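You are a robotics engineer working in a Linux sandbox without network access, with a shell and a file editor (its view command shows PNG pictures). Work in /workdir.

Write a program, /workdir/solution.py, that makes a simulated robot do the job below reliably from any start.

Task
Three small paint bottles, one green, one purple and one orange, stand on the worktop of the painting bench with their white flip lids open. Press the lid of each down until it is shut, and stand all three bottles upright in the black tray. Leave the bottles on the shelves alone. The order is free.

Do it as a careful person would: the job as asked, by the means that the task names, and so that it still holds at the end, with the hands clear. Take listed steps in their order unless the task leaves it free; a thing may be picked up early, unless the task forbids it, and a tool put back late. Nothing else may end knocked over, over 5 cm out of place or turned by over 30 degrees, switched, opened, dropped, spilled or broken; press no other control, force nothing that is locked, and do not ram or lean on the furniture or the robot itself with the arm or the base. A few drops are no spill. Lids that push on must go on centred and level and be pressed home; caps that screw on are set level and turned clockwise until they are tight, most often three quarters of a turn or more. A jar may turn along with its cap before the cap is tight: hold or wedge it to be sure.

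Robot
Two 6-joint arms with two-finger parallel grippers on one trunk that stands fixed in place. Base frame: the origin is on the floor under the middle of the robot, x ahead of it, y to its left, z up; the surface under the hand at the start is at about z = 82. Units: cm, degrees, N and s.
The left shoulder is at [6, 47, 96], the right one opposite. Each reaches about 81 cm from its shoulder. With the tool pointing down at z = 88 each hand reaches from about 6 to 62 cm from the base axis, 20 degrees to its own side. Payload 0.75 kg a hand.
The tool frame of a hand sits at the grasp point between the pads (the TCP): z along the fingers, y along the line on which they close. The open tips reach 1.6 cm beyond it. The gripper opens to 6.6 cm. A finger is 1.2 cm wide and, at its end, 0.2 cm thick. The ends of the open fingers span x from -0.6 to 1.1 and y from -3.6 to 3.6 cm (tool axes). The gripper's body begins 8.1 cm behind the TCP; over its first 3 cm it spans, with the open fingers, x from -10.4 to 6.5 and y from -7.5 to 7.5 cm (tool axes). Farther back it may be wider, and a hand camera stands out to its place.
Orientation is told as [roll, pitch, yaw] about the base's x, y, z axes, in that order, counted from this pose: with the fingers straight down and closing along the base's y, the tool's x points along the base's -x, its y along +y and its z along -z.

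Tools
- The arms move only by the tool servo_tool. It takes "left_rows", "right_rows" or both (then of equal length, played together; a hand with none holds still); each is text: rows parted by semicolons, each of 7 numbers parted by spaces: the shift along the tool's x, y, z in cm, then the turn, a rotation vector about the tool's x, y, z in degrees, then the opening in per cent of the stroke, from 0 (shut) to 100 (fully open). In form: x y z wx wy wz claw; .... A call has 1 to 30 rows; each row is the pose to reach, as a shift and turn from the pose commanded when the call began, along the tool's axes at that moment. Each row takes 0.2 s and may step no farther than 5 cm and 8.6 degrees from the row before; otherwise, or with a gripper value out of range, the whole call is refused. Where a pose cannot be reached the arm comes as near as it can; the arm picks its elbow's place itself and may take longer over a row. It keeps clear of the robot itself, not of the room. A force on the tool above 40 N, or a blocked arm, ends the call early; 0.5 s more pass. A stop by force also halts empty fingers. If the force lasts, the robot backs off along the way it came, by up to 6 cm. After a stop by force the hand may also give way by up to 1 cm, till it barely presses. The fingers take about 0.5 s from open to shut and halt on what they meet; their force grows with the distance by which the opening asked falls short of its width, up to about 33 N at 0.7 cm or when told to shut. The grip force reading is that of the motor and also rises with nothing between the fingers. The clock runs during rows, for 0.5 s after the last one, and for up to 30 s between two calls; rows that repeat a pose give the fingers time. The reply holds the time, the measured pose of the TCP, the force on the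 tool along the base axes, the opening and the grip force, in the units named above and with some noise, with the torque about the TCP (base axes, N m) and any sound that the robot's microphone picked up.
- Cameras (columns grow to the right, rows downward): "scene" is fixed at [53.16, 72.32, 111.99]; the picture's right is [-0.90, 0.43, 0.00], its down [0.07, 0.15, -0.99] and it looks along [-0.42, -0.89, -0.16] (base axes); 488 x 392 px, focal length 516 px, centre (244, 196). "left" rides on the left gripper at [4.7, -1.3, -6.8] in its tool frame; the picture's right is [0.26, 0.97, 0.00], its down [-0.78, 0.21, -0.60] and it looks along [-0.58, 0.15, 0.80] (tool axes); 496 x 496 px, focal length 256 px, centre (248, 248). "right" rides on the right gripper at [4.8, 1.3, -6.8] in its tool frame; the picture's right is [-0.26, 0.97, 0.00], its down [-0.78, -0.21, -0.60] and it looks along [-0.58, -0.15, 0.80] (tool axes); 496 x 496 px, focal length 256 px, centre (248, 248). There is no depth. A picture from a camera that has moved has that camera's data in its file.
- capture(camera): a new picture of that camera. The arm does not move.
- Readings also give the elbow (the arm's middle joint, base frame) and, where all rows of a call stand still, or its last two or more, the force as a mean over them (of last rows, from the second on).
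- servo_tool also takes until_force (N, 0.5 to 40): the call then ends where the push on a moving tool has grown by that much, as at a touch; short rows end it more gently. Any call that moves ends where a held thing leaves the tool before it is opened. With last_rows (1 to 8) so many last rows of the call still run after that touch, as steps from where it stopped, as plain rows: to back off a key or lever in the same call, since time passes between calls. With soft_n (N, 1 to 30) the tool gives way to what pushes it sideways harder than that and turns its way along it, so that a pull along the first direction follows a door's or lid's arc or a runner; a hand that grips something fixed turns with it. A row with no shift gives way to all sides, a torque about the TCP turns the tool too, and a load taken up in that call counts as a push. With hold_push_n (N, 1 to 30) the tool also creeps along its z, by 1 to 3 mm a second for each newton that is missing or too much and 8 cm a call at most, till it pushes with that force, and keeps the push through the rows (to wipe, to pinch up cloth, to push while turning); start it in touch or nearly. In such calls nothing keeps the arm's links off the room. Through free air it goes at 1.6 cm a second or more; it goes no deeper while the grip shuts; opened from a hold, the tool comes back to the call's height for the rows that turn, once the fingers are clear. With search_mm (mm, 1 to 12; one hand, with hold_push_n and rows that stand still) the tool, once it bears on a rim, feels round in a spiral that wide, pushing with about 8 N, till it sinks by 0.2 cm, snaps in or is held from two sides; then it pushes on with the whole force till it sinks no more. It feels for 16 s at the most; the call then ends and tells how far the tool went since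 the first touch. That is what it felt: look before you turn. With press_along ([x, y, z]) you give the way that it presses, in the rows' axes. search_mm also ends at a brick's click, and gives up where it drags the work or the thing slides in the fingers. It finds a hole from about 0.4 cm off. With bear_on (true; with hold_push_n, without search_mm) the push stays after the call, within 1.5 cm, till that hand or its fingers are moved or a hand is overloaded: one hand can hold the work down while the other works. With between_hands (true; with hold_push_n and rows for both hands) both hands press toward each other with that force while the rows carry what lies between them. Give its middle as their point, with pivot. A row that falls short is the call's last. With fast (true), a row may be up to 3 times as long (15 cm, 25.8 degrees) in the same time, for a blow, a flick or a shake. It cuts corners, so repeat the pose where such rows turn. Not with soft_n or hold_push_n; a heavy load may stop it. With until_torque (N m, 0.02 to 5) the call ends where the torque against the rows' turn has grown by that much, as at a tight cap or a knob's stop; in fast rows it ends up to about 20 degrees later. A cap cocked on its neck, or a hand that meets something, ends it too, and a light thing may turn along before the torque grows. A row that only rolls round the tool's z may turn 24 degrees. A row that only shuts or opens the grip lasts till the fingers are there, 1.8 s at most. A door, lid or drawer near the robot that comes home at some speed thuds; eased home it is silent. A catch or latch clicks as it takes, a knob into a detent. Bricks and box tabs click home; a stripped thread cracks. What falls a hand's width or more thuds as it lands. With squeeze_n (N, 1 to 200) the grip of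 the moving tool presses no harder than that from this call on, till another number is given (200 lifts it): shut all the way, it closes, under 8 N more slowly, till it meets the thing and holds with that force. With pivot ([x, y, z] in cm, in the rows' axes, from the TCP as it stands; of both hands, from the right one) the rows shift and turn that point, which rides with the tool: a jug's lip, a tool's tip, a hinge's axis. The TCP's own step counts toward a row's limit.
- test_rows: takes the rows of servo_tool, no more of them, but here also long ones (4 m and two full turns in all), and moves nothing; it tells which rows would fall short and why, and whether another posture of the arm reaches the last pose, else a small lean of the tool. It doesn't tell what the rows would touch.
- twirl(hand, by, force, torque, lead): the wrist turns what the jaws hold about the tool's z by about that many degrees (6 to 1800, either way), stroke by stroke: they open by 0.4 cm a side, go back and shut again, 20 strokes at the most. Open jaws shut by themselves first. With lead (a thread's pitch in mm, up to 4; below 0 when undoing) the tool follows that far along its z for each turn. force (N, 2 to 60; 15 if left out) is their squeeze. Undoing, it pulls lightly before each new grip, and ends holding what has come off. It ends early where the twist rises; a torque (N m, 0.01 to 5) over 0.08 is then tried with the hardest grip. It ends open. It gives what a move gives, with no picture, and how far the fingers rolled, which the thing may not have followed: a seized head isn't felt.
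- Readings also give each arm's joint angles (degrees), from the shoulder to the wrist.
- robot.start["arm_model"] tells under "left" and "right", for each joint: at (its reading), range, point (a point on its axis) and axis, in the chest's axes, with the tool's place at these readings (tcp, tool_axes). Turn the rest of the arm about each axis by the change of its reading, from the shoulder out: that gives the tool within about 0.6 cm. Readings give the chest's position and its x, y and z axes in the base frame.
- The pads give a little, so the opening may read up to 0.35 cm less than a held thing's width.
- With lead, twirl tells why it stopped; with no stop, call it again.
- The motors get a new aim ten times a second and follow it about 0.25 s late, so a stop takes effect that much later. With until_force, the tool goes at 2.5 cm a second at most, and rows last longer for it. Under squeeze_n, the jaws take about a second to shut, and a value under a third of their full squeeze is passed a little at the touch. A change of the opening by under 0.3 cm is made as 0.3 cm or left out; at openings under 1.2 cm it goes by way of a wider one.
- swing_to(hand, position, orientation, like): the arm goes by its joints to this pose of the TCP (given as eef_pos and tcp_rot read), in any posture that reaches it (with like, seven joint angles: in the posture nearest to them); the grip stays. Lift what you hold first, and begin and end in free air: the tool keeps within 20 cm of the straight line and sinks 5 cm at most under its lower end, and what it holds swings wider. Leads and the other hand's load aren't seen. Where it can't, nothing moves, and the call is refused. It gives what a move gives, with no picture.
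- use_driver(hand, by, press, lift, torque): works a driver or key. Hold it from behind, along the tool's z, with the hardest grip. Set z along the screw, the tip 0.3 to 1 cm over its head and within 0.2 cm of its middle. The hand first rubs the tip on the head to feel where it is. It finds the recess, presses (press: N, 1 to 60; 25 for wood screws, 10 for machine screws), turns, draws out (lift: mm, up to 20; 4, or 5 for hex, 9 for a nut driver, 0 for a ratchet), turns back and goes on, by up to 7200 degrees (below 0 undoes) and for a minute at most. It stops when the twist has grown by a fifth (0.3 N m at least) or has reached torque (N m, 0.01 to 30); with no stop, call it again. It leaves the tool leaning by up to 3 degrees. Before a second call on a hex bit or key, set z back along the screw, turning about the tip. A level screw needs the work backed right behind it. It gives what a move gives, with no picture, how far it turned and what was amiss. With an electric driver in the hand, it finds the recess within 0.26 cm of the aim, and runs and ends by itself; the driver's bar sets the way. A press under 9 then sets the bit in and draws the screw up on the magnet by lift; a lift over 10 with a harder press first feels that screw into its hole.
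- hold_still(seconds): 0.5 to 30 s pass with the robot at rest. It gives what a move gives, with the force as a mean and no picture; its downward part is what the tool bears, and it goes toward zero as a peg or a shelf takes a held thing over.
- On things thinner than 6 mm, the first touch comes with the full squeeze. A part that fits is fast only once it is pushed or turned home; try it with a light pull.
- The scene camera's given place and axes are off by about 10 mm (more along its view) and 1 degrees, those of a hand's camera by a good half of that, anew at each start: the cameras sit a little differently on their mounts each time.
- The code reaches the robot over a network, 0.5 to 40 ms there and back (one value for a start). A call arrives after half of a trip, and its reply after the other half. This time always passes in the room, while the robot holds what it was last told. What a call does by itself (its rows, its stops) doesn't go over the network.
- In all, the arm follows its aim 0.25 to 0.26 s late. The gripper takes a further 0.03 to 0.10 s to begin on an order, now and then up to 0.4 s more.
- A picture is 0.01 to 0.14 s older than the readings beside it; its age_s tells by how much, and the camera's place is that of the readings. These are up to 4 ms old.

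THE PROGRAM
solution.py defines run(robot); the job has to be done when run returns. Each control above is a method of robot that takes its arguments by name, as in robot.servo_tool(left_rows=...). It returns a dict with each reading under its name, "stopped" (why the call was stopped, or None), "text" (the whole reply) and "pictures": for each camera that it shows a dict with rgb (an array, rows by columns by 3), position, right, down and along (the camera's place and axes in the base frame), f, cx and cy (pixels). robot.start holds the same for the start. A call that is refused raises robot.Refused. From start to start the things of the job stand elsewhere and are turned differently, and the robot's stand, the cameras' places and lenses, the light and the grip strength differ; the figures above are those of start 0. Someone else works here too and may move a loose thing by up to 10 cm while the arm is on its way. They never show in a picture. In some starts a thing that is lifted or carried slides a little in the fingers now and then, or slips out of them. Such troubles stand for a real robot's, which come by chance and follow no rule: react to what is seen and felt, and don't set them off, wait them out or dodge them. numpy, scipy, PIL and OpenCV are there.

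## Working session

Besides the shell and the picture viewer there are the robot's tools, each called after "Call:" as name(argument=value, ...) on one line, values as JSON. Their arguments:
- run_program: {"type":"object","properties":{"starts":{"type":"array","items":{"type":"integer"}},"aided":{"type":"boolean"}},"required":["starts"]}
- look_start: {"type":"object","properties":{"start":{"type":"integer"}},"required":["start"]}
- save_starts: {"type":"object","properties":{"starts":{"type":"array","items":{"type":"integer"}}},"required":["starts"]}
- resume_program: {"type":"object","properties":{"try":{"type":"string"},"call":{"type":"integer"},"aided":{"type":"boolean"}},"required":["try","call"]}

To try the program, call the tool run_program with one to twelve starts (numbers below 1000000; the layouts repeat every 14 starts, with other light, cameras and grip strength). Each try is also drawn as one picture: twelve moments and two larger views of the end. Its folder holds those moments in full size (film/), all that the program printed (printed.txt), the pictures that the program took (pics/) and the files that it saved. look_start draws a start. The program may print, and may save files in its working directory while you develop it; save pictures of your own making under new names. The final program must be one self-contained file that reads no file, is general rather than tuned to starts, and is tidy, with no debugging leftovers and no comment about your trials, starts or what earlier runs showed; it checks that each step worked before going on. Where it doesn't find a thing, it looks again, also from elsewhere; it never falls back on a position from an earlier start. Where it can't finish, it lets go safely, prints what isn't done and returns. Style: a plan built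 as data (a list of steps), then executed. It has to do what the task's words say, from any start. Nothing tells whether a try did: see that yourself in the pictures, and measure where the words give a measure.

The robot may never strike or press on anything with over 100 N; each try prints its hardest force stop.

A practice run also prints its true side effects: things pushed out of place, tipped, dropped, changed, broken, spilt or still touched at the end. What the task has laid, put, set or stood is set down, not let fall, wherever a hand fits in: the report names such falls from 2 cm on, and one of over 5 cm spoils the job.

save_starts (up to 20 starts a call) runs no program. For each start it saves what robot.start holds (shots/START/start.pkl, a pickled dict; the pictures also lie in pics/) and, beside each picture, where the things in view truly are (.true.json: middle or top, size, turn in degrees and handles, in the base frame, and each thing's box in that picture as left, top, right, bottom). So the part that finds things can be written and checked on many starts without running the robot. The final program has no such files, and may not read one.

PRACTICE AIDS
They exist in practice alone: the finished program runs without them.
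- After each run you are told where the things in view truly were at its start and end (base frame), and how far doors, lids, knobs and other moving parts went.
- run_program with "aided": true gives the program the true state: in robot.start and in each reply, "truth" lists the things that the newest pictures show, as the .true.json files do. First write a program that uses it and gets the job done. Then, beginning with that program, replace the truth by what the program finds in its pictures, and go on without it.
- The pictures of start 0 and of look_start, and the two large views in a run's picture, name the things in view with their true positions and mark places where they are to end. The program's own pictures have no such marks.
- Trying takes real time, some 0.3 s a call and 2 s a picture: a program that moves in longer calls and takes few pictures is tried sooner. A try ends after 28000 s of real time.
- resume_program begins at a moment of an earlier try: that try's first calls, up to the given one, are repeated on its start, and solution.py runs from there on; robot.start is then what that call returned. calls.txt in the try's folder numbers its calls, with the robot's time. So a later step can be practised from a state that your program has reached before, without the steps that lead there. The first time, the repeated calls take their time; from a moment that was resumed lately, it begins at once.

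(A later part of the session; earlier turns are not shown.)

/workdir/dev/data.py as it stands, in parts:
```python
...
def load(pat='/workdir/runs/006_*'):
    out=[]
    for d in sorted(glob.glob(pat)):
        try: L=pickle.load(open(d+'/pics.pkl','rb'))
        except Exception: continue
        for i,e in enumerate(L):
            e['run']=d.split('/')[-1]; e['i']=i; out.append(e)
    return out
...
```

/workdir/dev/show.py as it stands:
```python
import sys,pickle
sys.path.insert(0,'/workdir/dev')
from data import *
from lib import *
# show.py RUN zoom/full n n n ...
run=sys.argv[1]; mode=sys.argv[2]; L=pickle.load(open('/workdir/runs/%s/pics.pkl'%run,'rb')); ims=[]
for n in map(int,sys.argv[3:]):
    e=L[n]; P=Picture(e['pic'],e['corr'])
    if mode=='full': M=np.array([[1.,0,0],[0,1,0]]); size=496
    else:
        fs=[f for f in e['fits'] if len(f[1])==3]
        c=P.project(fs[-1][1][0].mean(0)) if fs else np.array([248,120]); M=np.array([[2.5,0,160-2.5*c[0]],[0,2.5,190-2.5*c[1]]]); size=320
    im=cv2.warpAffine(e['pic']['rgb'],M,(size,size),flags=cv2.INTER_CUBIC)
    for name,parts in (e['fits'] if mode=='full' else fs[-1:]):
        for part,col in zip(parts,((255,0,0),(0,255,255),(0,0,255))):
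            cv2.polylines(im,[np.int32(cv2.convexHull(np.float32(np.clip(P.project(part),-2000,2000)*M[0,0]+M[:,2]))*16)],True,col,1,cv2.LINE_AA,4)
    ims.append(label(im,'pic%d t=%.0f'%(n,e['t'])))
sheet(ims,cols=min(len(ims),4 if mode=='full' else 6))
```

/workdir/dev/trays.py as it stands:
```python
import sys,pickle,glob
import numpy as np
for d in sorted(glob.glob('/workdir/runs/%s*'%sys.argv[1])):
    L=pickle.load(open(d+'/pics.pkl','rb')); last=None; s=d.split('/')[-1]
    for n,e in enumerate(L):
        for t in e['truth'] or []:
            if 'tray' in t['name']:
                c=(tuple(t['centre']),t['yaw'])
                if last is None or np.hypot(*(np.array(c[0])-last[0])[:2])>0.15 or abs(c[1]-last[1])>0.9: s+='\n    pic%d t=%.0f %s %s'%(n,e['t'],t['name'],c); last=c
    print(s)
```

```bash
cd /workdir/dev; grep -v 'find_' ../runs/013_start104/log.txt | grep -v '   \. ' | cut -c1-200 | awk '$1>115 && $1<300'
```

```text
 115.1 >> confirm  orange
 115.1 >> inspect  orange
 118.1    track  pic19 orange 3.0 -> <orange [ 36.9 -12.6  91.8] h17 lid-0 tilt0> 0.0s
 118.1 >> make_ready  purple
 118.1 >> inspect  purple
 123.7    track  pic20 purple 3.0 -> <purple [ 47.2 -39.7  91.2] h-44 lid155 tilt0> 0.7s
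 123.7 >> shut_lid  purple
 123.7 >> fold  <purple [ 47.2 -39.7  91.2] h-44 lid155 tilt0>
 123.7    fold  <purple [ 47.2 -39.7  91.2] h-44 lid155 tilt0> -> (right ([ 0 15  0] 28.2)) 0.0s
 127.8    track  pic21 purple 3.0 -> <purple [ 47.2 -39.8  90.7] h-42 lid-3 tilt0> 0.2s
 127.8 >> press  <purple [ 47.2 -39.8  90.7] h-42 lid-3 tilt0>
 127.8    press  <purple [ 47.2 -39.8  90.7] h-42 lid-3 tilt0> -> (right R(yaw40 lean0)) 0.0s
 132.5    track  pic22 purple 3.0 -> <purple [ 47.3 -39.6  90.6] h-40 lid-4 tilt0> 0.2s
 142.8 >> inspect  purple
 144.9    track  pic23 purple 3.0 -> <purple [ 47.4 -39.3  91.2] h-171 lid105 tilt0> 0.7s
 144.9 >> fold  <purple [ 47.4 -39.3  91.2] h-171 lid105 tilt0>
 144.9    fold  <purple [ 47.4 -39.3  91.2] h-171 lid105 tilt0> -> (right ([180  15   0] 31.3)) 0.0s
 149.0    track  pic24 purple 3.0 -> <purple [ 47.5 -39.6  91.2] h-171 lid107 tilt0> 0.2s
 151.9    track  pic25 purple 3.0 -> <purple [ 47.2 -39.7  91.2] h-171 lid102 tilt0> 0.3s
 153.8    track  pic26 purple 1.5 -> <purple [ 47.3 -39.8  91.2] h-146 lid94 tilt0> 0.1s
 155.5    track  pic27 purple 1.5 -> <purple [ 47.4 -39.6  91.3] h-161 lid97 tilt0> 0.0s
 157.0    track  pic28 purple 1.5 -> <purple [ 47.4 -39.7  91.2] h-169 lid97 tilt0> 0.1s
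 168.2 >> fold  <purple [ 47.4 -39.7  91.2] h-169 lid66 tilt0>
 168.2    fold  <purple [ 47.4 -39.7  91.2] h-169 lid66 tilt0> -> (right ([180  10   0] 23.5)) 0.0s
 169.6    track  pic29 purple 3.0 -> <purple [ 46.3 -39.9  91.2] h-171 lid117 tilt0> 0.1s
 169.6 >> fold  <purple [ 46.3 -39.9  91.2] h-171 lid117 tilt0>
 169.6    fold  <purple [ 46.3 -39.9  91.2] h-171 lid117 tilt0> -> (right ([180  10   0] 24.8)) 0.0s
 171.2    track  pic30 purple 3.0 -> <purple [ 46.3 -40.   91.2] h-171 lid114 tilt0> 0.2s
 173.6    track  pic31 purple 3.0 -> <purple [ 46.1 -40.   91.2] h-171 lid112 tilt0> 0.3s
 177.4    track  pic32 purple 1.5 -> <purple [ 46.3 -40.1  91.1] h-171 lid111 tilt0> 0.0s
 188.3 >> fold  <purple [ 46.3 -40.1  91.1] h-171 lid86 tilt0>
 188.3    fold  <purple [ 46.3 -40.1  91.1] h-171 lid86 tilt0> -> (right ([180  10   0] 22.1)) 0.0s
 189.6    track  pic33 purple 3.0 -> <purple [ 46.4 -40.   91.2] h-172 lid87 tilt0> 0.2s
 192.1    track  pic34 purple 3.0 -> <purple [ 46.3 -40.   91.2] h-172 lid84 tilt0> 0.2s
 194.0    track  pic35 purple 1.5 -> <purple [ 46.4 -40.1  91.2] h-173 lid87 tilt0> 0.1s
 204.7 >> fold  <purple [ 46.4 -40.1  91.2] h-173 lid65 tilt0>
 204.7    fold  <purple [ 46.4 -40.1  91.2] h-173 lid65 tilt0> -> (right ([180  10   0] 23.1)) 0.0s
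 206.1    track  pic36 purple 3.0 -> <purple [ 46.6 -40.   91.1] h-173 lid64 tilt0> 0.2s
 208.6    track  pic37 purple 3.0 -> <purple [ 46.4 -40.1  91.1] h-171 lid64 tilt0> 0.2s
 210.4    track  pic38 purple 1.5 -> <purple [ 46.5 -40.1  91.1] h-171 lid60 tilt0> 0.1s
 221.2 >> press  <purple [ 46.5 -40.1  91.1] h-171 lid37 tilt0>
 221.2    press  <purple [ 46.5 -40.1  91.1] h-171 lid37 tilt0> -> (right R(yaw100 lean0)) 0.0s
 226.1    track  pic39 purple 3.0 -> <purple [ 46.1 -39.7  91.1] h-174 lid39 tilt0> 0.2s
 234.9 !! shut_lid the purple bottle's lid is not shut
 234.9 >> recover 
 234.9 >> search  (tray green orange purple)
 252.4 >> make_ready  purple
 252.4 >> inspect  purple
 255.7    track  pic43 purple 3.0 -> <purple [ 46.2 -40.3  91.1] h-173 lid-0 tilt0> 0.0s
 255.7 >> shut_lid  purple
 255.7 >> put_in_tray  purple
 255.7 >> carry  <purple [ 46.2 -40.3  91.1] h-173 lid-0 tilt0> 
 255.7    carry  <purple [ 46.2 -40.3  91.1] h-173 lid-0 tilt0>  -> (right R(yaw10 lean10)) 0.0s
 255.7 >> pick  right <purple [ 46.2 -40.3  91.1] h-173 lid-0 tilt0> R(yaw10 lean10)
 259.3    track  pic44 purple 3.0 -> <purple [ 46.3 -40.1  91.2] h-176 lid-0 tilt0> 0.0s
 262.1    track  pic45 purple 1.5 -> <purple [ 46.5 -40.2  91.1] h-178 lid0 tilt0> 0.0s
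 267.5    load pic47 slip [0. 0. 0.] match 0.96 <purple [ 46.5 -40.3  95.3] h-178 lid0 tilt0>
 272.2    load pic48 slip [-0.04  0.    0.62] match 0.93 <purple [ 36.8 -18.4  95.1] h-115 lid0 tilt1>
 272.2    track  pic48 orange 2.0 -> None 0.0s
 272.2    record_tray  pic48 <tray [ 37.5 -12.2  81.8] 84 s0.83> -> None 0.0s
 272.2    clear_in_tray  pic48 [ 36.9 -18.5  82.4] -> True 0.0s
 272.2 >> set_down  [ 36.9 -18.5  82.4] R(yaw73 lean10)
 281.4 >> confirm  purple
 281.4 >> inspect  purple
 283.6    track  pic49 purple 3.0 -> <purple [ 36.8 -18.5  91.8] h30 lid-0 tilt0> 0.0s
 283.6 >> make_ready  green
 283.6 >> inspect  green
 289.8    track  pic50 green 3.0 -> <green [36.2 25.8 91.4] h-87 lid99 tilt0> 0.6s
 289.8 >> shut_lid  green
 289.8 >> fold  <green [36.2 25.8 91.4] h-87 lid99 tilt0>
 289.8    fold  <green [36.2 25.8 91.4] h-87 lid99 tilt0> -> (left ([ 0 15  0] 28.3)) 0.0s
 293.8    track  pic51 green 3.0 -> <green [36.  25.7 91.4] h-88 lid97 tilt0> 0.2s
 296.0    track  pic52 green 3.0 -> <green [35.8 25.8 91. ] h-88 lid99 tilt0> 0.1s
 298.7    track  pic53 green 1.5 -> <green [35.9 25.9 91. ] h-88 lid99 tilt0> 0.1s
```

```bash
cd /workdir/dev; python show.py 013_start104 zoom 20 21 22 23 24 25 26 27 28 29 30 31; grep 'find_' ../runs/013_start104/log.txt | grep purple | cut -c1-200 | head; python - <<'E'
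import pickle
L=pickle.load(open('/workdir/runs/013_start104/pics.pkl','rb'))
for t in L[20]['truth']: print(t)
for t in L[19]['truth']: print(t)
E
```

```text
  22.3    find_bottle pic5 purple False -> <purple [ 46.3 -39.7  90.9] h-172 lid100 tilt1 s0.79 m11> 0.1s
  30.0    find_bottle pic6 purple False -> <purple [ 49.6 -41.5  91. ] h-139 lid99 tilt3 s0.83 m15> 0.1s
 144.9    find_bottle pic23 purple False -> <purple [ 47.2 -39.6  90.9] h3 lid-0 tilt5 s0.81 m5> 0.0s
 252.4    find_bottle pic42 purple False -> <purple [ 45.6 -39.8  91.2] h-1 lid-0 tilt2 s0.72 m7> 0.0s
 255.7    find_bottle pic43 purple False -> <purple [ 46.2 -40.3  91.1] h-1 lid0 tilt1 s0.73 m5> 0.0s
 283.6    find_bottle pic49 purple False -> <purple [ 36.8 -18.5  91.7] h31 lid-0 tilt1 s0.72 m6> 0.1s
 380.7    find_bottle pic64 purple False -> <purple [ 36.8 -18.5  91.7] h2 lid0 tilt2 s0.80 m8> 0.1s
 385.7    find_bottle pic65 purple False -> <purple [ 36.8 -18.2  91.7] h2 lid0 tilt2 s0.72 m6> 0.1s
 390.7    find_bottle pic66 purple False -> <purple [ 36.8 -18.5  91.6] h35 lid-1 tilt2 s0.83 m7> 0.1s
{'name': 'flip lid', 'centre': [36.4, 24.4, 92.4], 'handles': [[36.4, 23.9, 93.7]], 'moves': 'turns', 'axis': [1.0, -0.02, 0.0], 'pivot': [36.4, 25.0, 91.1], 'now': 100.0, 'shut_open': [0.0, 150.0]}
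{'name': 'settled paint bottle', 'centre': [36.4, 26.3, 86.5], 'size': [3.2, 3.2, 9.1], 'yaw': 179.0, 'tilt': 0, 'foot_top_z': [82.0, 91.1]}
{'name': 'block tray', 'top': [37.5, -12.1, 82.4], 'size': [21.4, 13.4], 'yaw': 85.0}
{'name': 'flip lid', 'centre': [45.4, -40.1, 92.4], 'handles': [[44.9, -40.2, 93.7]], 'moves': 'turns', 'axis': [0.18, -0.98, 0.0], 'pivot': [46.0, -40.0, 91.1], 'now': 100.0, 'shut_open': [0.0, 150.0]}
{'name': 'settled paint bottle', 'centre': [47.3, -39.8, 86.5], 'size': [3.2, 3.2, 9.1], 'yaw': 100.0, 'tilt': 0, 'foot_top_z': [82.0, 91.1]}
{'name': 'flip lid', 'centre': [36.9, -12.6, 92.0], 'handles': [[35.6, -12.8, 92.2]], 'moves': 'turns', 'axis': [-0.11, 0.99, 0.0], 'pivot': [38.3, -12.5, 91.5], 'now': -0.0, 'shut_open': [0.0, 150.0]}
{'name': 'settled paint bottle', 'centre': [37.0, -12.6, 86.9], 'size': [3.2, 3.2, 9.1], 'yaw': -84.0, 'tilt': 0, 'foot_top_z': [82.4, 91.5]}
{'name': 'river pebble', 'centre': [57.0, -41.9, 83.1], 'size': [5.4, 4.6, 2.2], 'yaw': 104.0, 'tilt': 0, 'foot_top_z': [82.0, 84.2]}
{'name': 'banded clay pot', 'centre': [61.0, -30.0, 87.3], 'size': [12.1, 12.1, 10.7], 'yaw': -91.0, 'tilt': 0, 'foot_top_z': [82.0, 92.7]}
{'name': 'copper plant tag', 'centre': [55.5, -52.0, 82.1], 'size': [7.0, 2.6, 0.3], 'yaw': -84.0, 'tilt': 0, 'foot_top_z': [82.0, 82.3]}
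{'name': 'copper plant tag', 'centre': [55.5, -61.0, 82.1], 'size': [7.0, 2.6, 0.3], 'yaw': -88.0, 'tilt': 0, 'foot_top_z': [82.0, 82.3]}
{'name': 'tags and pebbles drawer', 'centre': [43.4, -45.3, 69.7], 'handles': [[23.7, -45.3, 71.0]], 'moves': 'slides', 'axis': [-1.0, 0.0, 0.0], 'now': 0.0, 'shut_open': [0.0, 33.0]}
{'name': 'medium clay pot', 'centre': [59.5, -16.0, 87.3], 'size': [12.1, 12.1, 10.7], 'yaw': 148.0, 'tilt': 0, 'foot_top_z': [82.0, 92.7]}
{'name': 'soil block tray', 'centre': [37.5, -12.1, 83.2], 'size': [22.0, 14.0, 2.5], 'yaw': 85.0, 'tilt': 0, 'foot_top_z': [82.0, 84.5]}
{'name': 'small clay pot', 'centre': [77.0, -40.0, 85.7], 'size': [8.4, 8.4, 7.5], 'yaw': 118.0, 'tilt': 0, 'foot_top_z': [82.0, 89.5]}
{'name': 'embosser lever', 'centre': [78.2, -60.0, 99.4], 'handles': [[73.8, -60.0, 106.4]], 'moves': 'turns', 'axis': [0.0, -1.0, 0.0], 'pivot': [86.0, -60.0, 90.5], 'now': -0.0, 'shut_open': [0.0, 55.0]}
{'name': 'flip lid', 'centre': [36.4, 24.4, 92.4], 'handles': [[36.4, 23.9, 93.7]], 'moves': 'turns', 'axis': [1.0, -0.02, 0.0], 'pivot': [36.4, 25.0, 91.1], 'now': 100.0, 'shut_open': [0.0, 150.0]}
{'name': 'settled paint bottle', 'centre': [36.4, 26.3, 86.5], 'size': [3.2, 3.2, 9.1], 'yaw': 179.0, 'tilt': 0, 'foot_top_z': [82.0, 91.1]}
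{'name': 'block tray', 'top': [37.5, -12.1, 82.4], 'size': [21.4, 13.4], 'yaw': 85.0}
{'name': 'flip lid', 'centre': [45.4, -40.1, 92.4], 'handles': [[44.9, -40.2, 93.7]], 'moves': 'turns', 'axis': [0.18, -0.98, 0.0], 'pivot': [46.0, -40.0, 91.1], 'now': 100.0, 'shut_open': [0.0, 150.0]}
{'name': 'settled paint bottle', 'centre': [47.3, -39.8, 86.5], 'size': [3.2, 3.2, 9.1], 'yaw': 100.0, 'tilt': 0, 'foot_top_z': [82.0, 91.1]}
{'name': 'flip lid', 'centre': [36.9, -12.6, 92.0], 'handles': [[35.6, -12.8, 92.2]], 'moves': 'turns', 'axis': [-0.11, 0.99, 0.0], 'pivot': [38.3, -12.5, 91.5], 'now': -0.0, 'shut_open': [0.0, 150.0]}
{'name': 'settled paint bottle', 'centre': [37.0, -12.6, 86.9], 'size': [3.2, 3.2, 9.1], 'yaw': -84.0, 'tilt': 0, 'foot_top_z': [82.4, 91.5]}
{'name': 'soil block tray', 'centre': [37.5, -12.1, 83.2], 'size': [22.0, 14.0, 2.5], 'yaw': 85.0, 'tilt': 0, 'foot_top_z': [82.0, 84.5]}
{'name': 'medium clay pot', 'centre': [59.5, -16.0, 87.3], 'size': [12.1, 12.1, 10.7], 'yaw': 148.0, 'tilt': 0, 'foot_top_z': [82.0, 92.7]}
{'name': 'wide paint brush', 'centre': [53.8, 3.7, 83.1], 'size': [1.0, 0.9, 16.5], 'yaw': 0.0, 'tilt': 90, 'foot_top_z': [82.7, 83.6]}
{'name': 'wide paint brush', 'centre': [56.5, 3.5, 83.1], 'size': [1.0, 0.9, 16.9], 'yaw': 0.0, 'tilt': 90, 'foot_top_z': [82.7, 83.6]}
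{'name': 'banded clay pot', 'centre': [61.0, -30.0, 87.3], 'size': [12.1, 12.1, 10.7], 'yaw': -91.0, 'tilt': 0, 'foot_top_z': [82.0, 92.7]}
{'name': 'wide paint brush', 'centre': [59.2, 3.3, 83.1], 'size': [1.0, 0.9, 17.3], 'yaw': 0.0, 'tilt': 90, 'foot_top_z': [82.7, 83.6]}
{'name': 'ceramic brush rest', 'centre': [58.0, 4.5, 82.3], 'size': [12.0, 12.0, 0.7], 'yaw': -90.0, 'tilt': 0, 'foot_top_z': [82.0, 82.7]}
{'name': 'wide paint brush', 'centre': [61.9, 3.1, 83.1], 'size': [1.0, 0.9, 17.7], 'yaw': 0.0, 'tilt': 90, 'foot_top_z': [82.7, 83.6]}
{'name': 'river pebble', 'centre': [57.0, -41.9, 83.1], 'size': [5.4, 4.6, 2.2], 'yaw': 104.0, 'tilt': 0, 'foot_top_z': [82.0, 84.2]}
```

View /workdir/view/a.png

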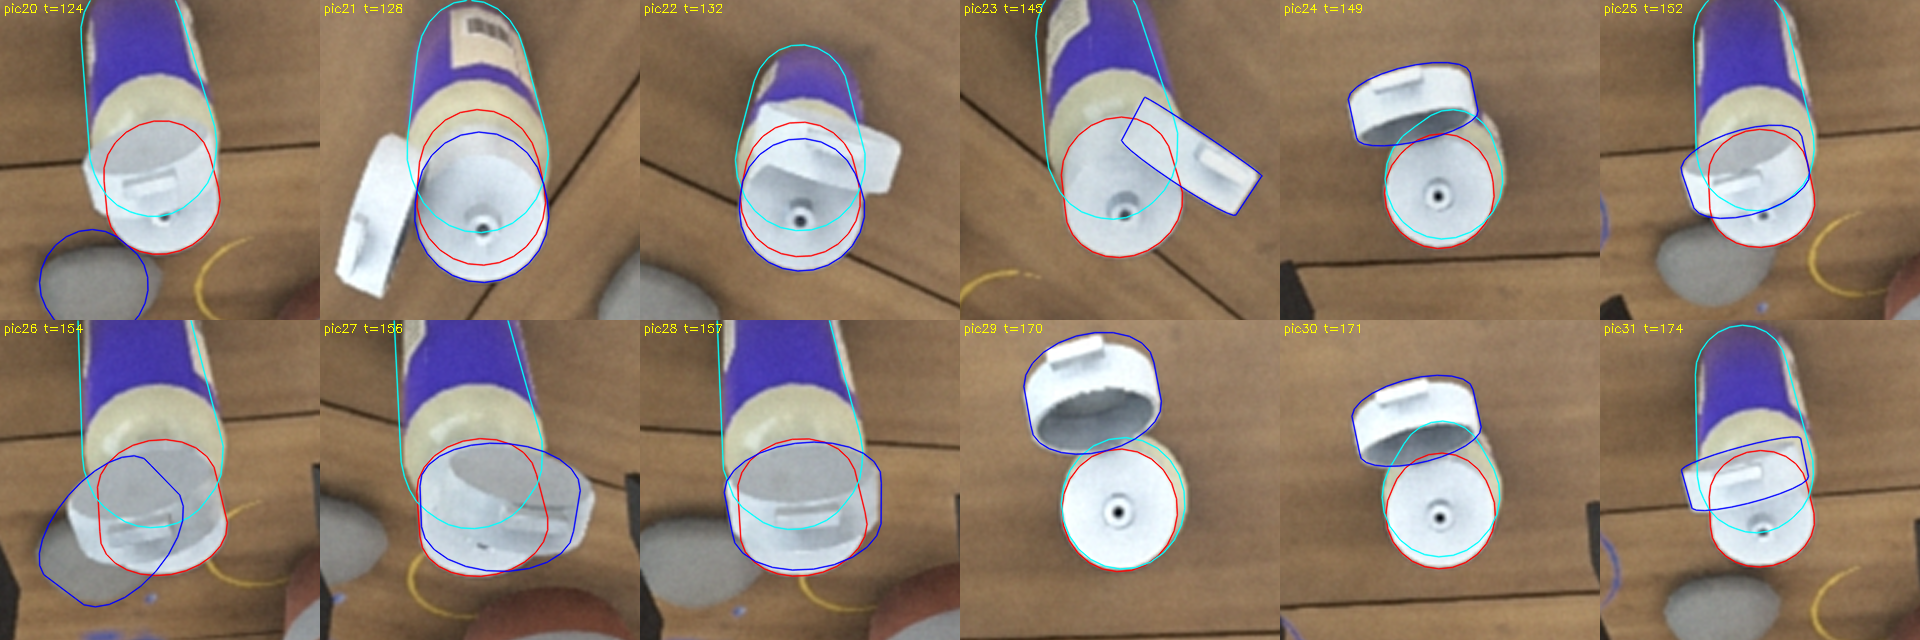

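```bash
cd /workdir/dev; sed -i "s/if 'tray' in t\['name'\]:/if 'tray' in t['name'] and 'centre' in t and abs(t['size'][0]-22)<.1:/" trays.py; python trays.py 013; awk '$1>130 && $1<170' ../runs/013_start104/log.txt | grep -v find_ | cut -c1-200
```

```text
013_start100
    pic4 t=17 soil block tray ((37.7, -4.1, 83.2), 96.0)
013_start102
    pic0 t=8 soil block tray ((35.8, -14.9, 83.2), -117.0)
    pic57 t=375 soil block tray ((35.5, -15.7, 83.2), -118.0)
013_start103
    pic5 t=22 soil block tray ((36.0, -5.4, 83.2), 58.0)
013_start104
    pic0 t=8 soil block tray ((37.5, -12.1, 83.2), 85.0)
013_start105
    pic4 t=17 soil block tray ((31.5, 0.5, 83.2), -118.0)
    pic20 t=116 soil block tray ((31.5, 0.5, 83.2), -117.0)
    pic50 t=296 soil block tray ((31.5, 0.5, 83.2), -118.0)
013_start106
    pic4 t=17 soil block tray ((35.4, -3.0, 83.2), 137.0)
    pic80 t=454 soil block tray ((34.7, -3.8, 83.2), 134.0)
013_start3
    pic0 t=8 soil block tray ((37.7, -12.5, 83.2), 67.0)
 132.5       . r [ 46.81 -39.31  97.23] [0.0, -0.2, 39.4] w 6.57 f [2.3, 1.1, 6.8]  lid 100.0 btl [47.3, -39.8, 86.5] tilt 0 h -170.0 
 132.5    track  pic22 purple 3.0 -> <purple [ 47.3 -39.6  90.6] h-40 lid-4 tilt0> 0.2s
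 134.7       . r [ 46.78 -39.1   95.44] [-0.1, 0.5, 40.4] w 0.0 f [0.6, 0.7, 3.2]  lid 100.0 btl [47.3, -39.8, 86.5] tilt 0 h -170.0 
 136.1       . r [ 46.73 -39.2   93.86] [0.0, 0.0, 40.0] w 0.0 f [2.2, 1.3, 7.2]  lid 100.0 btl [47.3, -39.8, 86.5] tilt 0 h -170.0 
 137.0       . r [ 46.8  -39.19  93.76] [0.0, -0.1, 39.8] w 0.0 f [-14.2, -2.0, -0.9]  lid 100.0 btl [47.3, -39.8, 86.5] tilt 0 h -170.0 
 138.4       . r [ 46.78 -39.31  92.83] [-0.1, 0.0, 39.8] w 0.0 f [2.9, 2.1, 7.0]  lid 102.7 btl [47.2, -39.8, 86.6] tilt 1 h -170.0 
 139.3       . r [ 46.98 -39.24  92.72] [-0.3, -0.6, 40.0] w 0.0 f [6.7, 0.0, 14.5]  lid 105.2 btl [47.3, -39.8, 86.5] tilt 0 h -170.0 
 140.3       . r [ 47.01 -39.23  92.71] [-0.7, -0.5, 40.1] w 0.0 f [4.2, -0.8, 17.6]  lid 105.4 btl [47.3, -39.8, 86.5] tilt 0 h -170.0 
 141.2       . r [ 47.14 -39.21  92.73] [-1.0, -1.1, 40.1] w 0.0 f [7.7, 1.9, 25.0]  lid 107.0 btl [47.4, -39.8, 86.6] tilt 1 h -170.0 
 142.8       . r [ 47.14 -39.29  95.85] [-1.1, -1.2, 40.1] w 0.0 f [-0.7, -0.2, -9.3]  lid 107.0 btl [47.4, -39.8, 86.5] tilt 0 h -170.0 
 142.8 >> inspect  purple
 144.9    track  pic23 purple 3.0 -> <purple [ 47.4 -39.3  91.2] h-171 lid105 tilt0> 0.7s
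 144.9 >> fold  <purple [ 47.4 -39.3  91.2] h-171 lid105 tilt0>
 144.9    fold  <purple [ 47.4 -39.3  91.2] h-171 lid105 tilt0> -> (right ([180  15   0] 31.3)) 0.0s
 149.0       . r [ 47.89 -39.09  98.62] [-0.1, 16.6, 9.6] w 4.68 f [-22.0, -5.1, -6.2]  lid 107.0 btl [47.4, -39.8, 86.5] tilt 0 h -170.0 
 149.0    track  pic24 purple 3.0 -> <purple [ 47.5 -39.6  91.2] h-171 lid107 tilt0> 0.2s
 151.9       . r [ 43.71 -39.76  98.73] [0.1, -14.9, 9.3] w 4.68 f [15.7, 3.0, 3.2]  lid 107.0 btl [47.4, -39.8, 86.5] tilt 0 h -170.0 
 151.9    track  pic25 purple 3.0 -> <purple [ 47.2 -39.7  91.2] h-171 lid102 tilt0> 0.3s
 153.8       . r [ 44.5  -40.11  95.13] [-0.1, -14.7, 9.1] w 4.68 f [1.6, 1.2, 7.6]  lid 107.0 btl [47.4, -39.8, 86.5] tilt 0 h -170.0 
 153.8    track  pic26 purple 1.5 -> <purple [ 47.3 -39.8  91.2] h-146 lid94 tilt0> 0.1s
 155.5       . r [ 45.17 -41.16  95.27] [0.2, -14.8, 33.8] w 4.68 f [-11.4, 0.3, -2.6]  lid 107.0 btl [47.4, -39.8, 86.5] tilt 0 h -170.0 
 155.5    track  pic27 purple 1.5 -> <purple [ 47.4 -39.6  91.3] h-161 lid97 tilt0> 0.0s
 157.0       . r [ 44.94 -40.46  95.64] [0.1, -15.6, 19.2] w 4.68 f [16.9, 1.6, 1.4]  lid 107.0 btl [47.4, -39.8, 86.5] tilt 0 h -170.0 
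 157.0    track  pic28 purple 1.5 -> <purple [ 47.4 -39.7  91.2] h-169 lid97 tilt0> 0.1s
 158.5       . r [ 45.33 -39.96  93.2 ] [0.0, -14.9, 11.2] w 4.68 f [2.3, -0.1, 7.8]  lid 107.0 btl [47.4, -39.8, 86.5] tilt 0 h -170.0 
 159.4       . r [ 45.33 -40.22  93.39] [-0.3, -15.0, 11.0] w 4.68 f [4.7, 1.0, -8.3]  lid 107.0 btl [47.4, -39.8, 86.5] tilt 0 h -170.0 
 161.0       . r [ 45.3  -40.31  93.49] [-0.3, -14.9, 10.8] w 2.43 f [0.4, 0.1, -3.7]  lid 107.7 btl [47.3, -39.8, 86.6] tilt 1 h -170.0 
 163.6       . r [ 46.98 -40.09  93.85] [-0.8, 15.6, 10.4] w 2.43 f [-17.4, -4.3, 5.6]  lid 112.1 btl [47.2, -40.0, 86.8] tilt 13 h -170.0 
 164.5       . r [ 46.96 -40.09  93.84] [-0.8, 15.7, 10.5] w 2.43 f [5.2, 1.5, 3.1]  lid 113.1 btl [47.2, -40.0, 86.8] tilt 13 h -170.0 
 166.5       . r [ 46.98 -40.09  93.86] [-0.8, 15.6, 10.4] w 4.83 f [-6.0, -1.3, -1.9]  lid 113.2 btl [46.2, -40.1, 86.5] tilt 0 h -170.0 
 168.2       . r [ 48.37 -39.76  98.54] [-0.9, 15.7, 10.4] w 4.83 f [-21.5, -3.5, -6.5]  lid 113.2 btl [46.2, -40.1, 86.5] tilt 0 h -170.0 
 168.2 >> fold  <purple [ 47.4 -39.7  91.2] h-169 lid66 tilt0>
 168.2    fold  <purple [ 47.4 -39.7  91.2] h-169 lid66 tilt0> -> (right ([180  10   0] 23.5)) 0.0s
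 169.6       . r [ 48.5  -39.6   98.72] [-0.2, 13.6, 10.5] w 4.83 f [22.6, 4.6, 4.5]  lid 113.2 btl [46.2, -40.1, 86.5] tilt 0 h -170.0 
 169.6    track  pic29 purple 3.0 -> <purple [ 46.3 -39.9  91.2] h-171 lid117 tilt0> 0.1s
 169.6 >> fold  <purple [ 46.3 -39.9  91.2] h-171 lid117 tilt0>
 169.6    fold  <purple [ 46.3 -39.9  91.2] h-171 lid117 tilt0> -> (right ([180  10   0] 24.8)) 0.0s
```

```bash
cd /workdir/dev; grep -v 'find_' ../runs/013_start106/log.txt | grep -v '   \. ' | cut -c1-170 | awk '$1<30 || $1>280' | grep -v 'fold\|press'
```

```text
  10.5    calibrate left -> True 0.1s
  14.2    calibrate right -> True 0.1s
  14.2 >> search  (tray green orange purple)
  16.7    record_tray  pic4 <tray [35.9 -6.1 83.7] 138 s0.80> -> None 0.0s
  21.9    record_tray  pic5 <tray [35.7 -1.1 83.2] 133 s0.90> -> None 0.0s
  21.9 >> make_ready  green
  21.9 >> inspect  green
  28.8    track  pic6 green 3.0 -> <green [40.6 14.6 91.3] h75 lid99 tilt0> 0.6s
  28.8 >> shut_lid  green
 287.4    track  pic49 orange 3.0 -> <orange [35.1 28.3 90.9] h145 lid80 tilt0> 0.2s
 289.8    track  pic50 orange 3.0 -> <orange [35.3 28.4 91.2] h143 lid80 tilt0> 0.1s
 291.1    track  pic51 orange 1.5 -> <orange [35.4 28.5 91.2] h144 lid80 tilt0> 0.0s
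 292.6    track  pic52 orange 1.5 -> <orange [35.4 28.8 91.1] h143 lid79 tilt0> 0.1s
 307.9    track  pic53 orange 3.0 -> <orange [34.9 29.3 91. ] h141 lid58 tilt0> 0.1s
 317.3 >> put_in_tray  orange
 317.3 >> carry  <orange [34.9 29.3 91. ] h141 lid0 tilt0> 
 317.3    carry  <orange [34.9 29.3 91. ] h141 lid0 tilt0>  -> (left R(yaw-47 lean55)) 1.0s
 317.3 >> pick  left <orange [34.9 29.3 91. ] h141 lid0 tilt0> R(yaw-47 lean55)
 325.5    track  pic54 orange 3.0 -> <orange [35.1 31.1 91.4] h143 lid0 tilt0> 0.0s
 326.7    track  pic55 orange 1.5 -> <orange [35.4 31.  91.5] h144 lid0 tilt0> 0.0s
 329.2    track  pic56 orange 1.5 -> None 0.0s
 329.2 !! pick the orange bottle is not where it was
 329.2 !! carry the orange bottle is not where it was
 329.2 !! put_in_tray the orange bottle is not where it was
 329.2 >> recover 
 332.3 >> search  (tray green orange purple)
 348.2 >> make_ready  orange
 348.2 >> inspect  orange
 351.6    track  pic59 orange 3.0 -> <orange [34.9 28.9 91.5] h29 lid-0 tilt0> 0.0s
 351.6 >> shut_lid  orange
 351.6 >> put_in_tray  orange
 351.6 >> carry  <orange [34.9 28.9 91.5] h29 lid-0 tilt0> 
 351.6    carry  <orange [34.9 28.9 91.5] h29 lid-0 tilt0>  -> (left R(yaw-47 lean55)) 0.6s
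 351.6 >> pick  left <orange [34.9 28.9 91.5] h29 lid-0 tilt0> R(yaw-47 lean55)
 356.8    track  pic60 orange 3.0 -> <orange [35.2 31.  91.4] h31 lid0 tilt0> 0.0s
 358.0    track  pic61 orange 1.5 -> <orange [35.3 31.  91.5] h35 lid0 tilt0> 0.0s
 359.6    track  pic62 orange 1.5 -> None 0.0s
 359.6 !! pick the orange bottle is not where it was
 359.6 !! carry the orange bottle is not where it was
 359.6 !! put_in_tray the orange bottle is not where it was
 359.6 >> recover 
 362.7 >> search  (tray green orange purple)
 378.5 >> make_ready  orange
 378.5 >> inspect  orange
 382.6    track  pic65 orange 3.0 -> <orange [34.6 29.  91.2] h43 lid-0 tilt0> 0.0s
 382.6 >> shut_lid  orange
 382.6 >> put_in_tray  orange
 382.6 >> carry  <orange [34.6 29.  91.2] h43 lid-0 tilt0> 
 382.6    carry  <orange [34.6 29.  91.2] h43 lid-0 tilt0>  -> (left R(yaw-62 lean45)) 0.9s
 382.6 >> pick  left <orange [34.6 29.  91.2] h43 lid-0 tilt0> R(yaw-62 lean45)
 390.2    track  pic66 orange 3.0 -> <orange [35.5 30.4 91.7] h39 lid0 tilt0> 0.0s
 391.4    track  pic67 orange 1.5 -> <orange [35.6 30.3 91.8] h35 lid0 tilt0> 0.0s
 393.2    track  pic68 orange 1.5 -> <orange [35.4 30.5 91.6] h38 lid0 tilt0> 0.0s
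 398.9    load pic70 slip [-0.04  0.05  0.  ] match 0.97 <orange [35.5 30.5 95.8] h38 lid0 tilt0>
 398.9 !! carry there is no way to carry the orange bottle
 398.9 !! put_in_tray there is no way to carry the orange bottle
 398.9 >> recover 
 398.9 >> put_back 
 398.9    load pic71 slip [0.11 0.   0.  ] match 0.98 <orange [35.5 30.6 95.9] h38 lid0 tilt0>
 398.9 >> set_down  [35.4 30.5 82. ] R(yaw-63 lean45)
 413.5 >> search  (tray green orange purple)
 429.4 >> make_ready  orange
 429.4 >> inspect  orange
 433.8    record_tray  pic74 <tray [38.5 -7.5 82.7] 138 s0.74> -> None 0.0s
 433.8    track  pic74 orange 3.0 -> <orange [35.1 28.8 91.4] h124 lid-0 tilt0> 0.0s
 433.8 >> shut_lid  orange
 433.8 >> put_in_tray  orange
 433.8 >> carry  <orange [35.1 28.8 91.4] h124 lid-0 tilt0> 
 433.8    carry  <orange [35.1 28.8 91.4] h124 lid-0 tilt0>  -> (left R(yaw-32 lean20)) 0.3s
 433.8 >> pick  left <orange [35.1 28.8 91.4] h124 lid-0 tilt0> R(yaw-32 lean20)
 437.6    track  pic75 orange 3.0 -> <orange [35.3 29.3 91.3] h122 lid0 tilt0> 0.0s
 438.6    track  pic76 orange 1.5 -> <orange [35.4 29.3 91.3] h122 lid0 tilt0> 0.0s
 440.4    track  pic77 orange 1.5 -> <orange [35.5 29.6 91.3] h119 lid0 tilt0> 0.0s
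 445.8    load pic79 slip [ 0.   -0.1   0.62] match 0.95 <orange [35.7 29.7 95.4] h119 lid0 tilt1>
 453.7    load pic80 slip [ -3.53   1.   -46.12] match 0.65 <orange [33.4 -5.2 92.6] h151 lid0 tilt48>
 453.7    track  pic80 green 2.0 -> None 0.0s
 453.7    record_tray  pic80 <tray [34.7 -4.7 81.6] 136 s0.75> -> None 0.0s
 453.7 !! clear_in_tray the spot in the tray is not free
 453.7 !! carry the spot in the tray is not free
 453.7 !! put_in_tray the spot in the tray is not free
 453.7 >> recover 
 453.7 >> put_back 
 453.7    load pic81 slip [ -3.53   1.05 -45.5 ] match 0.65 <orange [33.4 -5.2 92.6] h152 lid0 tilt47>
 470.7 >> set_down  [35.5 29.6 82. ] R(yaw44 lean25)
 482.0 >> search  (tray green orange purple)
 495.0 >> make_ready  orange
 495.0 >> inspect  orange
 497.8    track  pic84 orange 3.0 -> <orange [39.2 32.3 83.9] h137 lid0 tilt90> 0.0s
 497.8 >> stand_up  <orange [39.2 32.3 83.9] h137 lid0 tilt90>
 497.8    stand_up  <orange [39.2 32.3 83.9] h137 lid0 tilt90> -> (left R(yaw47 lean32)) 0.1s
 497.8 >> pick  left <orange [39.2 32.3 83.9] h137 lid0 tilt90> R(yaw47 lean32)
 504.1    track  pic85 orange 3.0 -> <orange [40.  33.3 83.8] h139 lid-0 tilt90> 0.0s
 505.3    track  pic86 orange 1.5 -> <orange [40.1 33.2 83.8] h139 lid0 tilt90> 0.0s
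 508.9    track  pic87 orange 1.5 -> <orange [39.9 33.5 83.6] h139 lid-0 tilt90> 0.0s
 514.6    load pic89 slip [0. 0. 0.] match 1.0 <orange [39.8 33.4 87.6] h139 lid-0 tilt90>
 521.2    load pic90 slip [ 0.13  0.45 -1.75] match 0.71 <orange [38.  31.3 93.8] h89 lid-0 tilt1>
 521.2 >> set_down  [37.8 31.1 82. ] R(yaw48 lean56)
 530.8 >> inspect  orange
 534.1    track  pic91 orange 3.0 -> <orange [38.2 29.6 91.2] h1 lid-0 tilt0> 0.0s
 534.1 >> shut_lid  orange
 534.1 >> put_in_tray  orange
 534.1 >> carry  <orange [38.2 29.6 91.2] h1 lid-0 tilt0> 
 534.1    carry  <orange [38.2 29.6 91.2] h1 lid-0 tilt0>  -> (left R(yaw-28 lean10)) 1.0s
 534.1 >> pick  left <orange [38.2 29.6 91.2] h1 lid-0 tilt0> R(yaw-28 lean10)
 538.6    track  pic92 orange 3.0 -> <orange [38.3 29.8 91.2] h3 lid0 tilt0> 0.0s
 540.2    track  pic93 orange 1.5 -> <orange [38.4 30.  91.1] h4 lid0 tilt0> 0.0s
 546.8    load pic95 slip [ 0.19 -0.15  0.  ] match 0.97 <orange [38.1 30.  95.3] h4 lid0 tilt0>
 553.3    load pic96 slip [ 0.   -0.05  0.  ] match 0.96 <orange [36.7 -3.2 95.6] h-40 lid0 tilt0>
 553.3    track  pic96 green 2.0 -> None 0.0s
 553.3    track  pic96 purple 2.0 -> None 0.0s
 553.3    record_tray  pic96 <tray [34.5 -5.  82.5] 137 s0.71> -> None 0.0s
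 553.3    clear_in_tray  pic96 [36.6 -2.7 82.4] -> True 0.1s
 553.3 >> set_down  [36.6 -2.7 82.4] R(yaw-73 lean10)
 561.6 >> confirm  orange
 561.6 >> inspect  orange
 570.5    track  pic97 orange 3.0 -> <orange [36.9 -2.6 91.8] h-1 lid0 tilt0> 0.0s
 570.5 >> confirm  green
 570.5 >> inspect  green
 572.5    track  pic98 green 3.0 -> <green [29.6 -6.6 91.7] h-150 lid-0 tilt0> 0.0s
 572.5 >> confirm  purple
 572.5 >> inspect  purple
 581.3    track  pic99 purple 3.0 -> <purple [28.2  0.7 92.1] h-5 lid-0 tilt0> 0.0s
 581.3 >> confirm  orange
 581.3 >> inspect  orange
 590.3    track  pic100 orange 3.0 -> <orange [36.6 -2.3 91.9] h-1 lid-0 tilt0> 0.0s
```

```bash
cd /workdir/dev; python show.py 013_start106 full 4 5 55 56 74 79 80 81; awk '($1>438 && $1<484)' ../runs/013_start106/log.txt | grep -v find_ | cut -c1-240;  grep -v 'find_' ../runs/013_start106/log.txt | grep  'carry\|tray\|set_down' | cut -c1-170 | awk '$1<280'
```

```text
 438.6       . l [32.98 30.85 95.71] [0.1, -19.9, -31.7] w 5.18 f [-2.3, -1.7, 6.8]  lid -0.0 btl [35.3, 29.7, 86.5] tilt 0 h 142.0 
 438.6    track  pic76 orange 1.5 -> <orange [35.4 29.3 91.3] h122 lid0 tilt0> 0.0s
 440.4       . l [34.25 29.97 91.9 ] [-0.2, -20.2, -32.1] w 5.18 f [0.1, -0.8, 8.0]  lid -0.0 btl [35.3, 29.7, 86.5] tilt 0 h 142.0 
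 440.4    track  pic77 orange 1.5 -> <orange [35.5 29.6 91.3] h119 lid0 tilt0> 0.0s
 442.2       . l [35.6  29.63 88.18] [0.0, -20.1, -31.9] w 5.18 f [-0.6, -1.3, 8.3]  lid -0.0 btl [35.3, 29.7, 86.5] tilt 0 h 142.0 
 444.1       . l [35.64 29.68 88.1 ] [0.0, -20.0, -31.9] w 3.14 f [2.3, -1.2, 6.7]  lid -0.0 btl [35.4, 29.9, 86.5] tilt 0 h 142.0 
 445.8       . l [35.75 29.68 92.23] [-0.1, -19.7, -31.8] w 3.1 f [2.4, -1.4, -11.5]  lid -0.0 btl [35.5, 30.0, 90.7] tilt 1 h 140.0 
 445.8    load pic79 slip [ 0.   -0.1   0.62] match 0.95 <orange [35.7 29.7 95.4] h119 lid0 tilt1>
 451.8       . l [34.59 -2.1  92.24] [-0.1, -20.8, 6.3] w 3.1 f [-10.0, 24.1, -4.7]  lid -0.0 btl [32.3, -4.0, 87.0] tilt 1 h 49.0 lid -0.0 btl [29.2, 2.0, 86.9] tilt 0 h 102.0 lid -0.0 btl [34.5, -2.0, 91.0] tilt 4 h 179.0 
 453.7       . l [32.47 -5.42 92.08] [0.0, -21.4, 11.1] w 3.1 f [-6.9, 25.5, -3.5]  lid -0.0 btl [29.8, -6.3, 87.1] tilt 5 h 38.0 lid -0.0 btl [32.4, -5.3, 90.8] tilt 5 h -175.0 
 453.7    load pic80 slip [ -3.53   1.   -46.12] match 0.65 <orange [33.4 -5.2 92.6] h151 lid0 tilt48>
 453.7    track  pic80 green 2.0 -> None 0.0s
 453.7    record_tray  pic80 <tray [34.7 -4.7 81.6] 136 s0.75> -> None 0.0s
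 453.7 !! clear_in_tray the spot in the tray is not free
 453.7 !! carry the spot in the tray is not free
 453.7 !! put_in_tray the spot in the tray is not free
 453.7 >> recover 
 453.7 >> put_back 
 453.7    load pic81 slip [ -3.53   1.05 -45.5 ] match 0.65 <orange [33.4 -5.2 92.6] h152 lid0 tilt47>
 460.1       . l [41.2  16.52 94.15] [-2.8, -9.7, 19.6] w 3.1 f [14.1, -14.3, -0.2]  lid -0.0 btl [40.9, 16.5, 92.8] tilt 7 h -168.0 
 465.1       . l [50.01 46.25 95.15] [-2.6, 14.1, 35.4] w 3.04 f [21.7, 1.6, -1.6]  lid -0.0 btl [48.9, 45.6, 94.2] tilt 32 h -154.0 
 470.0       . l [34.55 28.76 95.26] [0.6, 25.7, 44.4] w 3.04 f [13.5, -3.6, -2.6]  lid -0.0 btl [33.4, 28.1, 94.4] tilt 43 h -145.0 
 470.7       . l [34.54 28.75 95.26] [0.6, 25.7, 44.4] w 3.04 f [14.1, -4.6, -2.0]  lid -0.0 btl [33.4, 28.1, 94.4] tilt 43 h -145.0 
 470.7 >> set_down  [35.5 29.6 82. ] R(yaw44 lean25)
 472.2       . l [34.7  28.97 92.45] [0.0, 25.7, 43.8] w 3.04 f [2.0, -0.9, 6.1]  lid -0.0 btl [33.6, 28.3, 91.6] tilt 43 h -146.0 
 474.2       . l [34.84 28.73 90.92] [-0.4, 25.3, 43.9] w 3.04 f [2.1, 0.0, 5.9]  lid -0.0 btl [33.7, 28.1, 90.1] tilt 43 h -146.0 
 475.3       . l [34.87 28.95 90.32] [-0.4, 25.3, 43.7] w 3.04 f [2.1, -0.9, 5.5]  lid -0.0 btl [33.7, 28.3, 89.5] tilt 43 h -146.0 
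 476.4       . l [34.8  28.74 89.87] [-0.4, 25.3, 43.8] w 3.04 f [1.8, 0.9, 5.2]  lid -0.0 btl [33.6, 28.1, 89.0] tilt 43 h -146.0 
 477.5       . l [34.89 28.92 89.39] [-0.3, 25.4, 43.7] w 3.04 f [1.1, -0.8, 6.2]  lid -0.0 btl [33.7, 28.2, 88.6] tilt 43 h -146.0 
 478.4       . l [34.94 28.92 89.38] [-0.4, 25.3, 43.8] w 3.04 f [-3.2, 2.1, -1.7]  lid -0.0 btl [33.7, 28.2, 88.5] tilt 43 h -146.0 
 479.9       . l [34.94 28.9  89.38] [-0.5, 25.3, 43.7] w 5.25 f [-2.5, 1.3, -0.9]  lid -0.0 btl [36.2, 30.3, 83.6] tilt 90 h -136.0 
 482.0       . l [37.45 31.54 96.58] [-0.6, 25.6, 43.9] w 5.25 f [0.6, -1.3, -9.3]  lid -0.0 btl [36.2, 30.3, 83.6] tilt 90 h -136.0 
 482.0 >> search  (tray green orange purple)
  14.2 >> search  (tray green orange purple)
  16.7    record_tray  pic4 <tray [35.9 -6.1 83.7] 138 s0.80> -> None 0.0s
  21.9    record_tray  pic5 <tray [35.7 -1.1 83.2] 133 s0.90> -> None 0.0s
  81.3 >> put_in_tray  green
  81.3 >> carry  <green [41.3 15.5 91.1] h77 lid0 tilt0> 
  81.3    carry  <green [41.3 15.5 91.1] h77 lid0 tilt0>  -> (left R(yaw-42 lean10)) 0.1s
  96.0    record_tray  pic18 <tray [34.1 -3.2 82.4] 140 s0.80> -> None 0.0s
  96.0    clear_in_tray  pic18 [35.7 -1.1 82.4] -> True 0.0s
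  96.0 >> set_down  [35.7 -1.1 82.4] R(yaw-58 lean11)
 172.1 >> put_in_tray  purple
 172.1 >> carry  <purple [ 44.7 -23.5  91. ] h118 lid0 tilt0> 
 172.1    carry  <purple [ 44.7 -23.5  91. ] h118 lid0 tilt0>  -> (right R(yaw31 lean10)) 0.1s
 189.0    record_tray  pic33 <tray [34.7 -3.9 81.6] 131 s0.88> -> None 0.0s
 189.0    clear_in_tray  pic33 [29.2  0.9 82.4] -> True 0.0s
 189.0 >> set_down  [29.2  0.9 82.4] R(yaw4 lean10)
```

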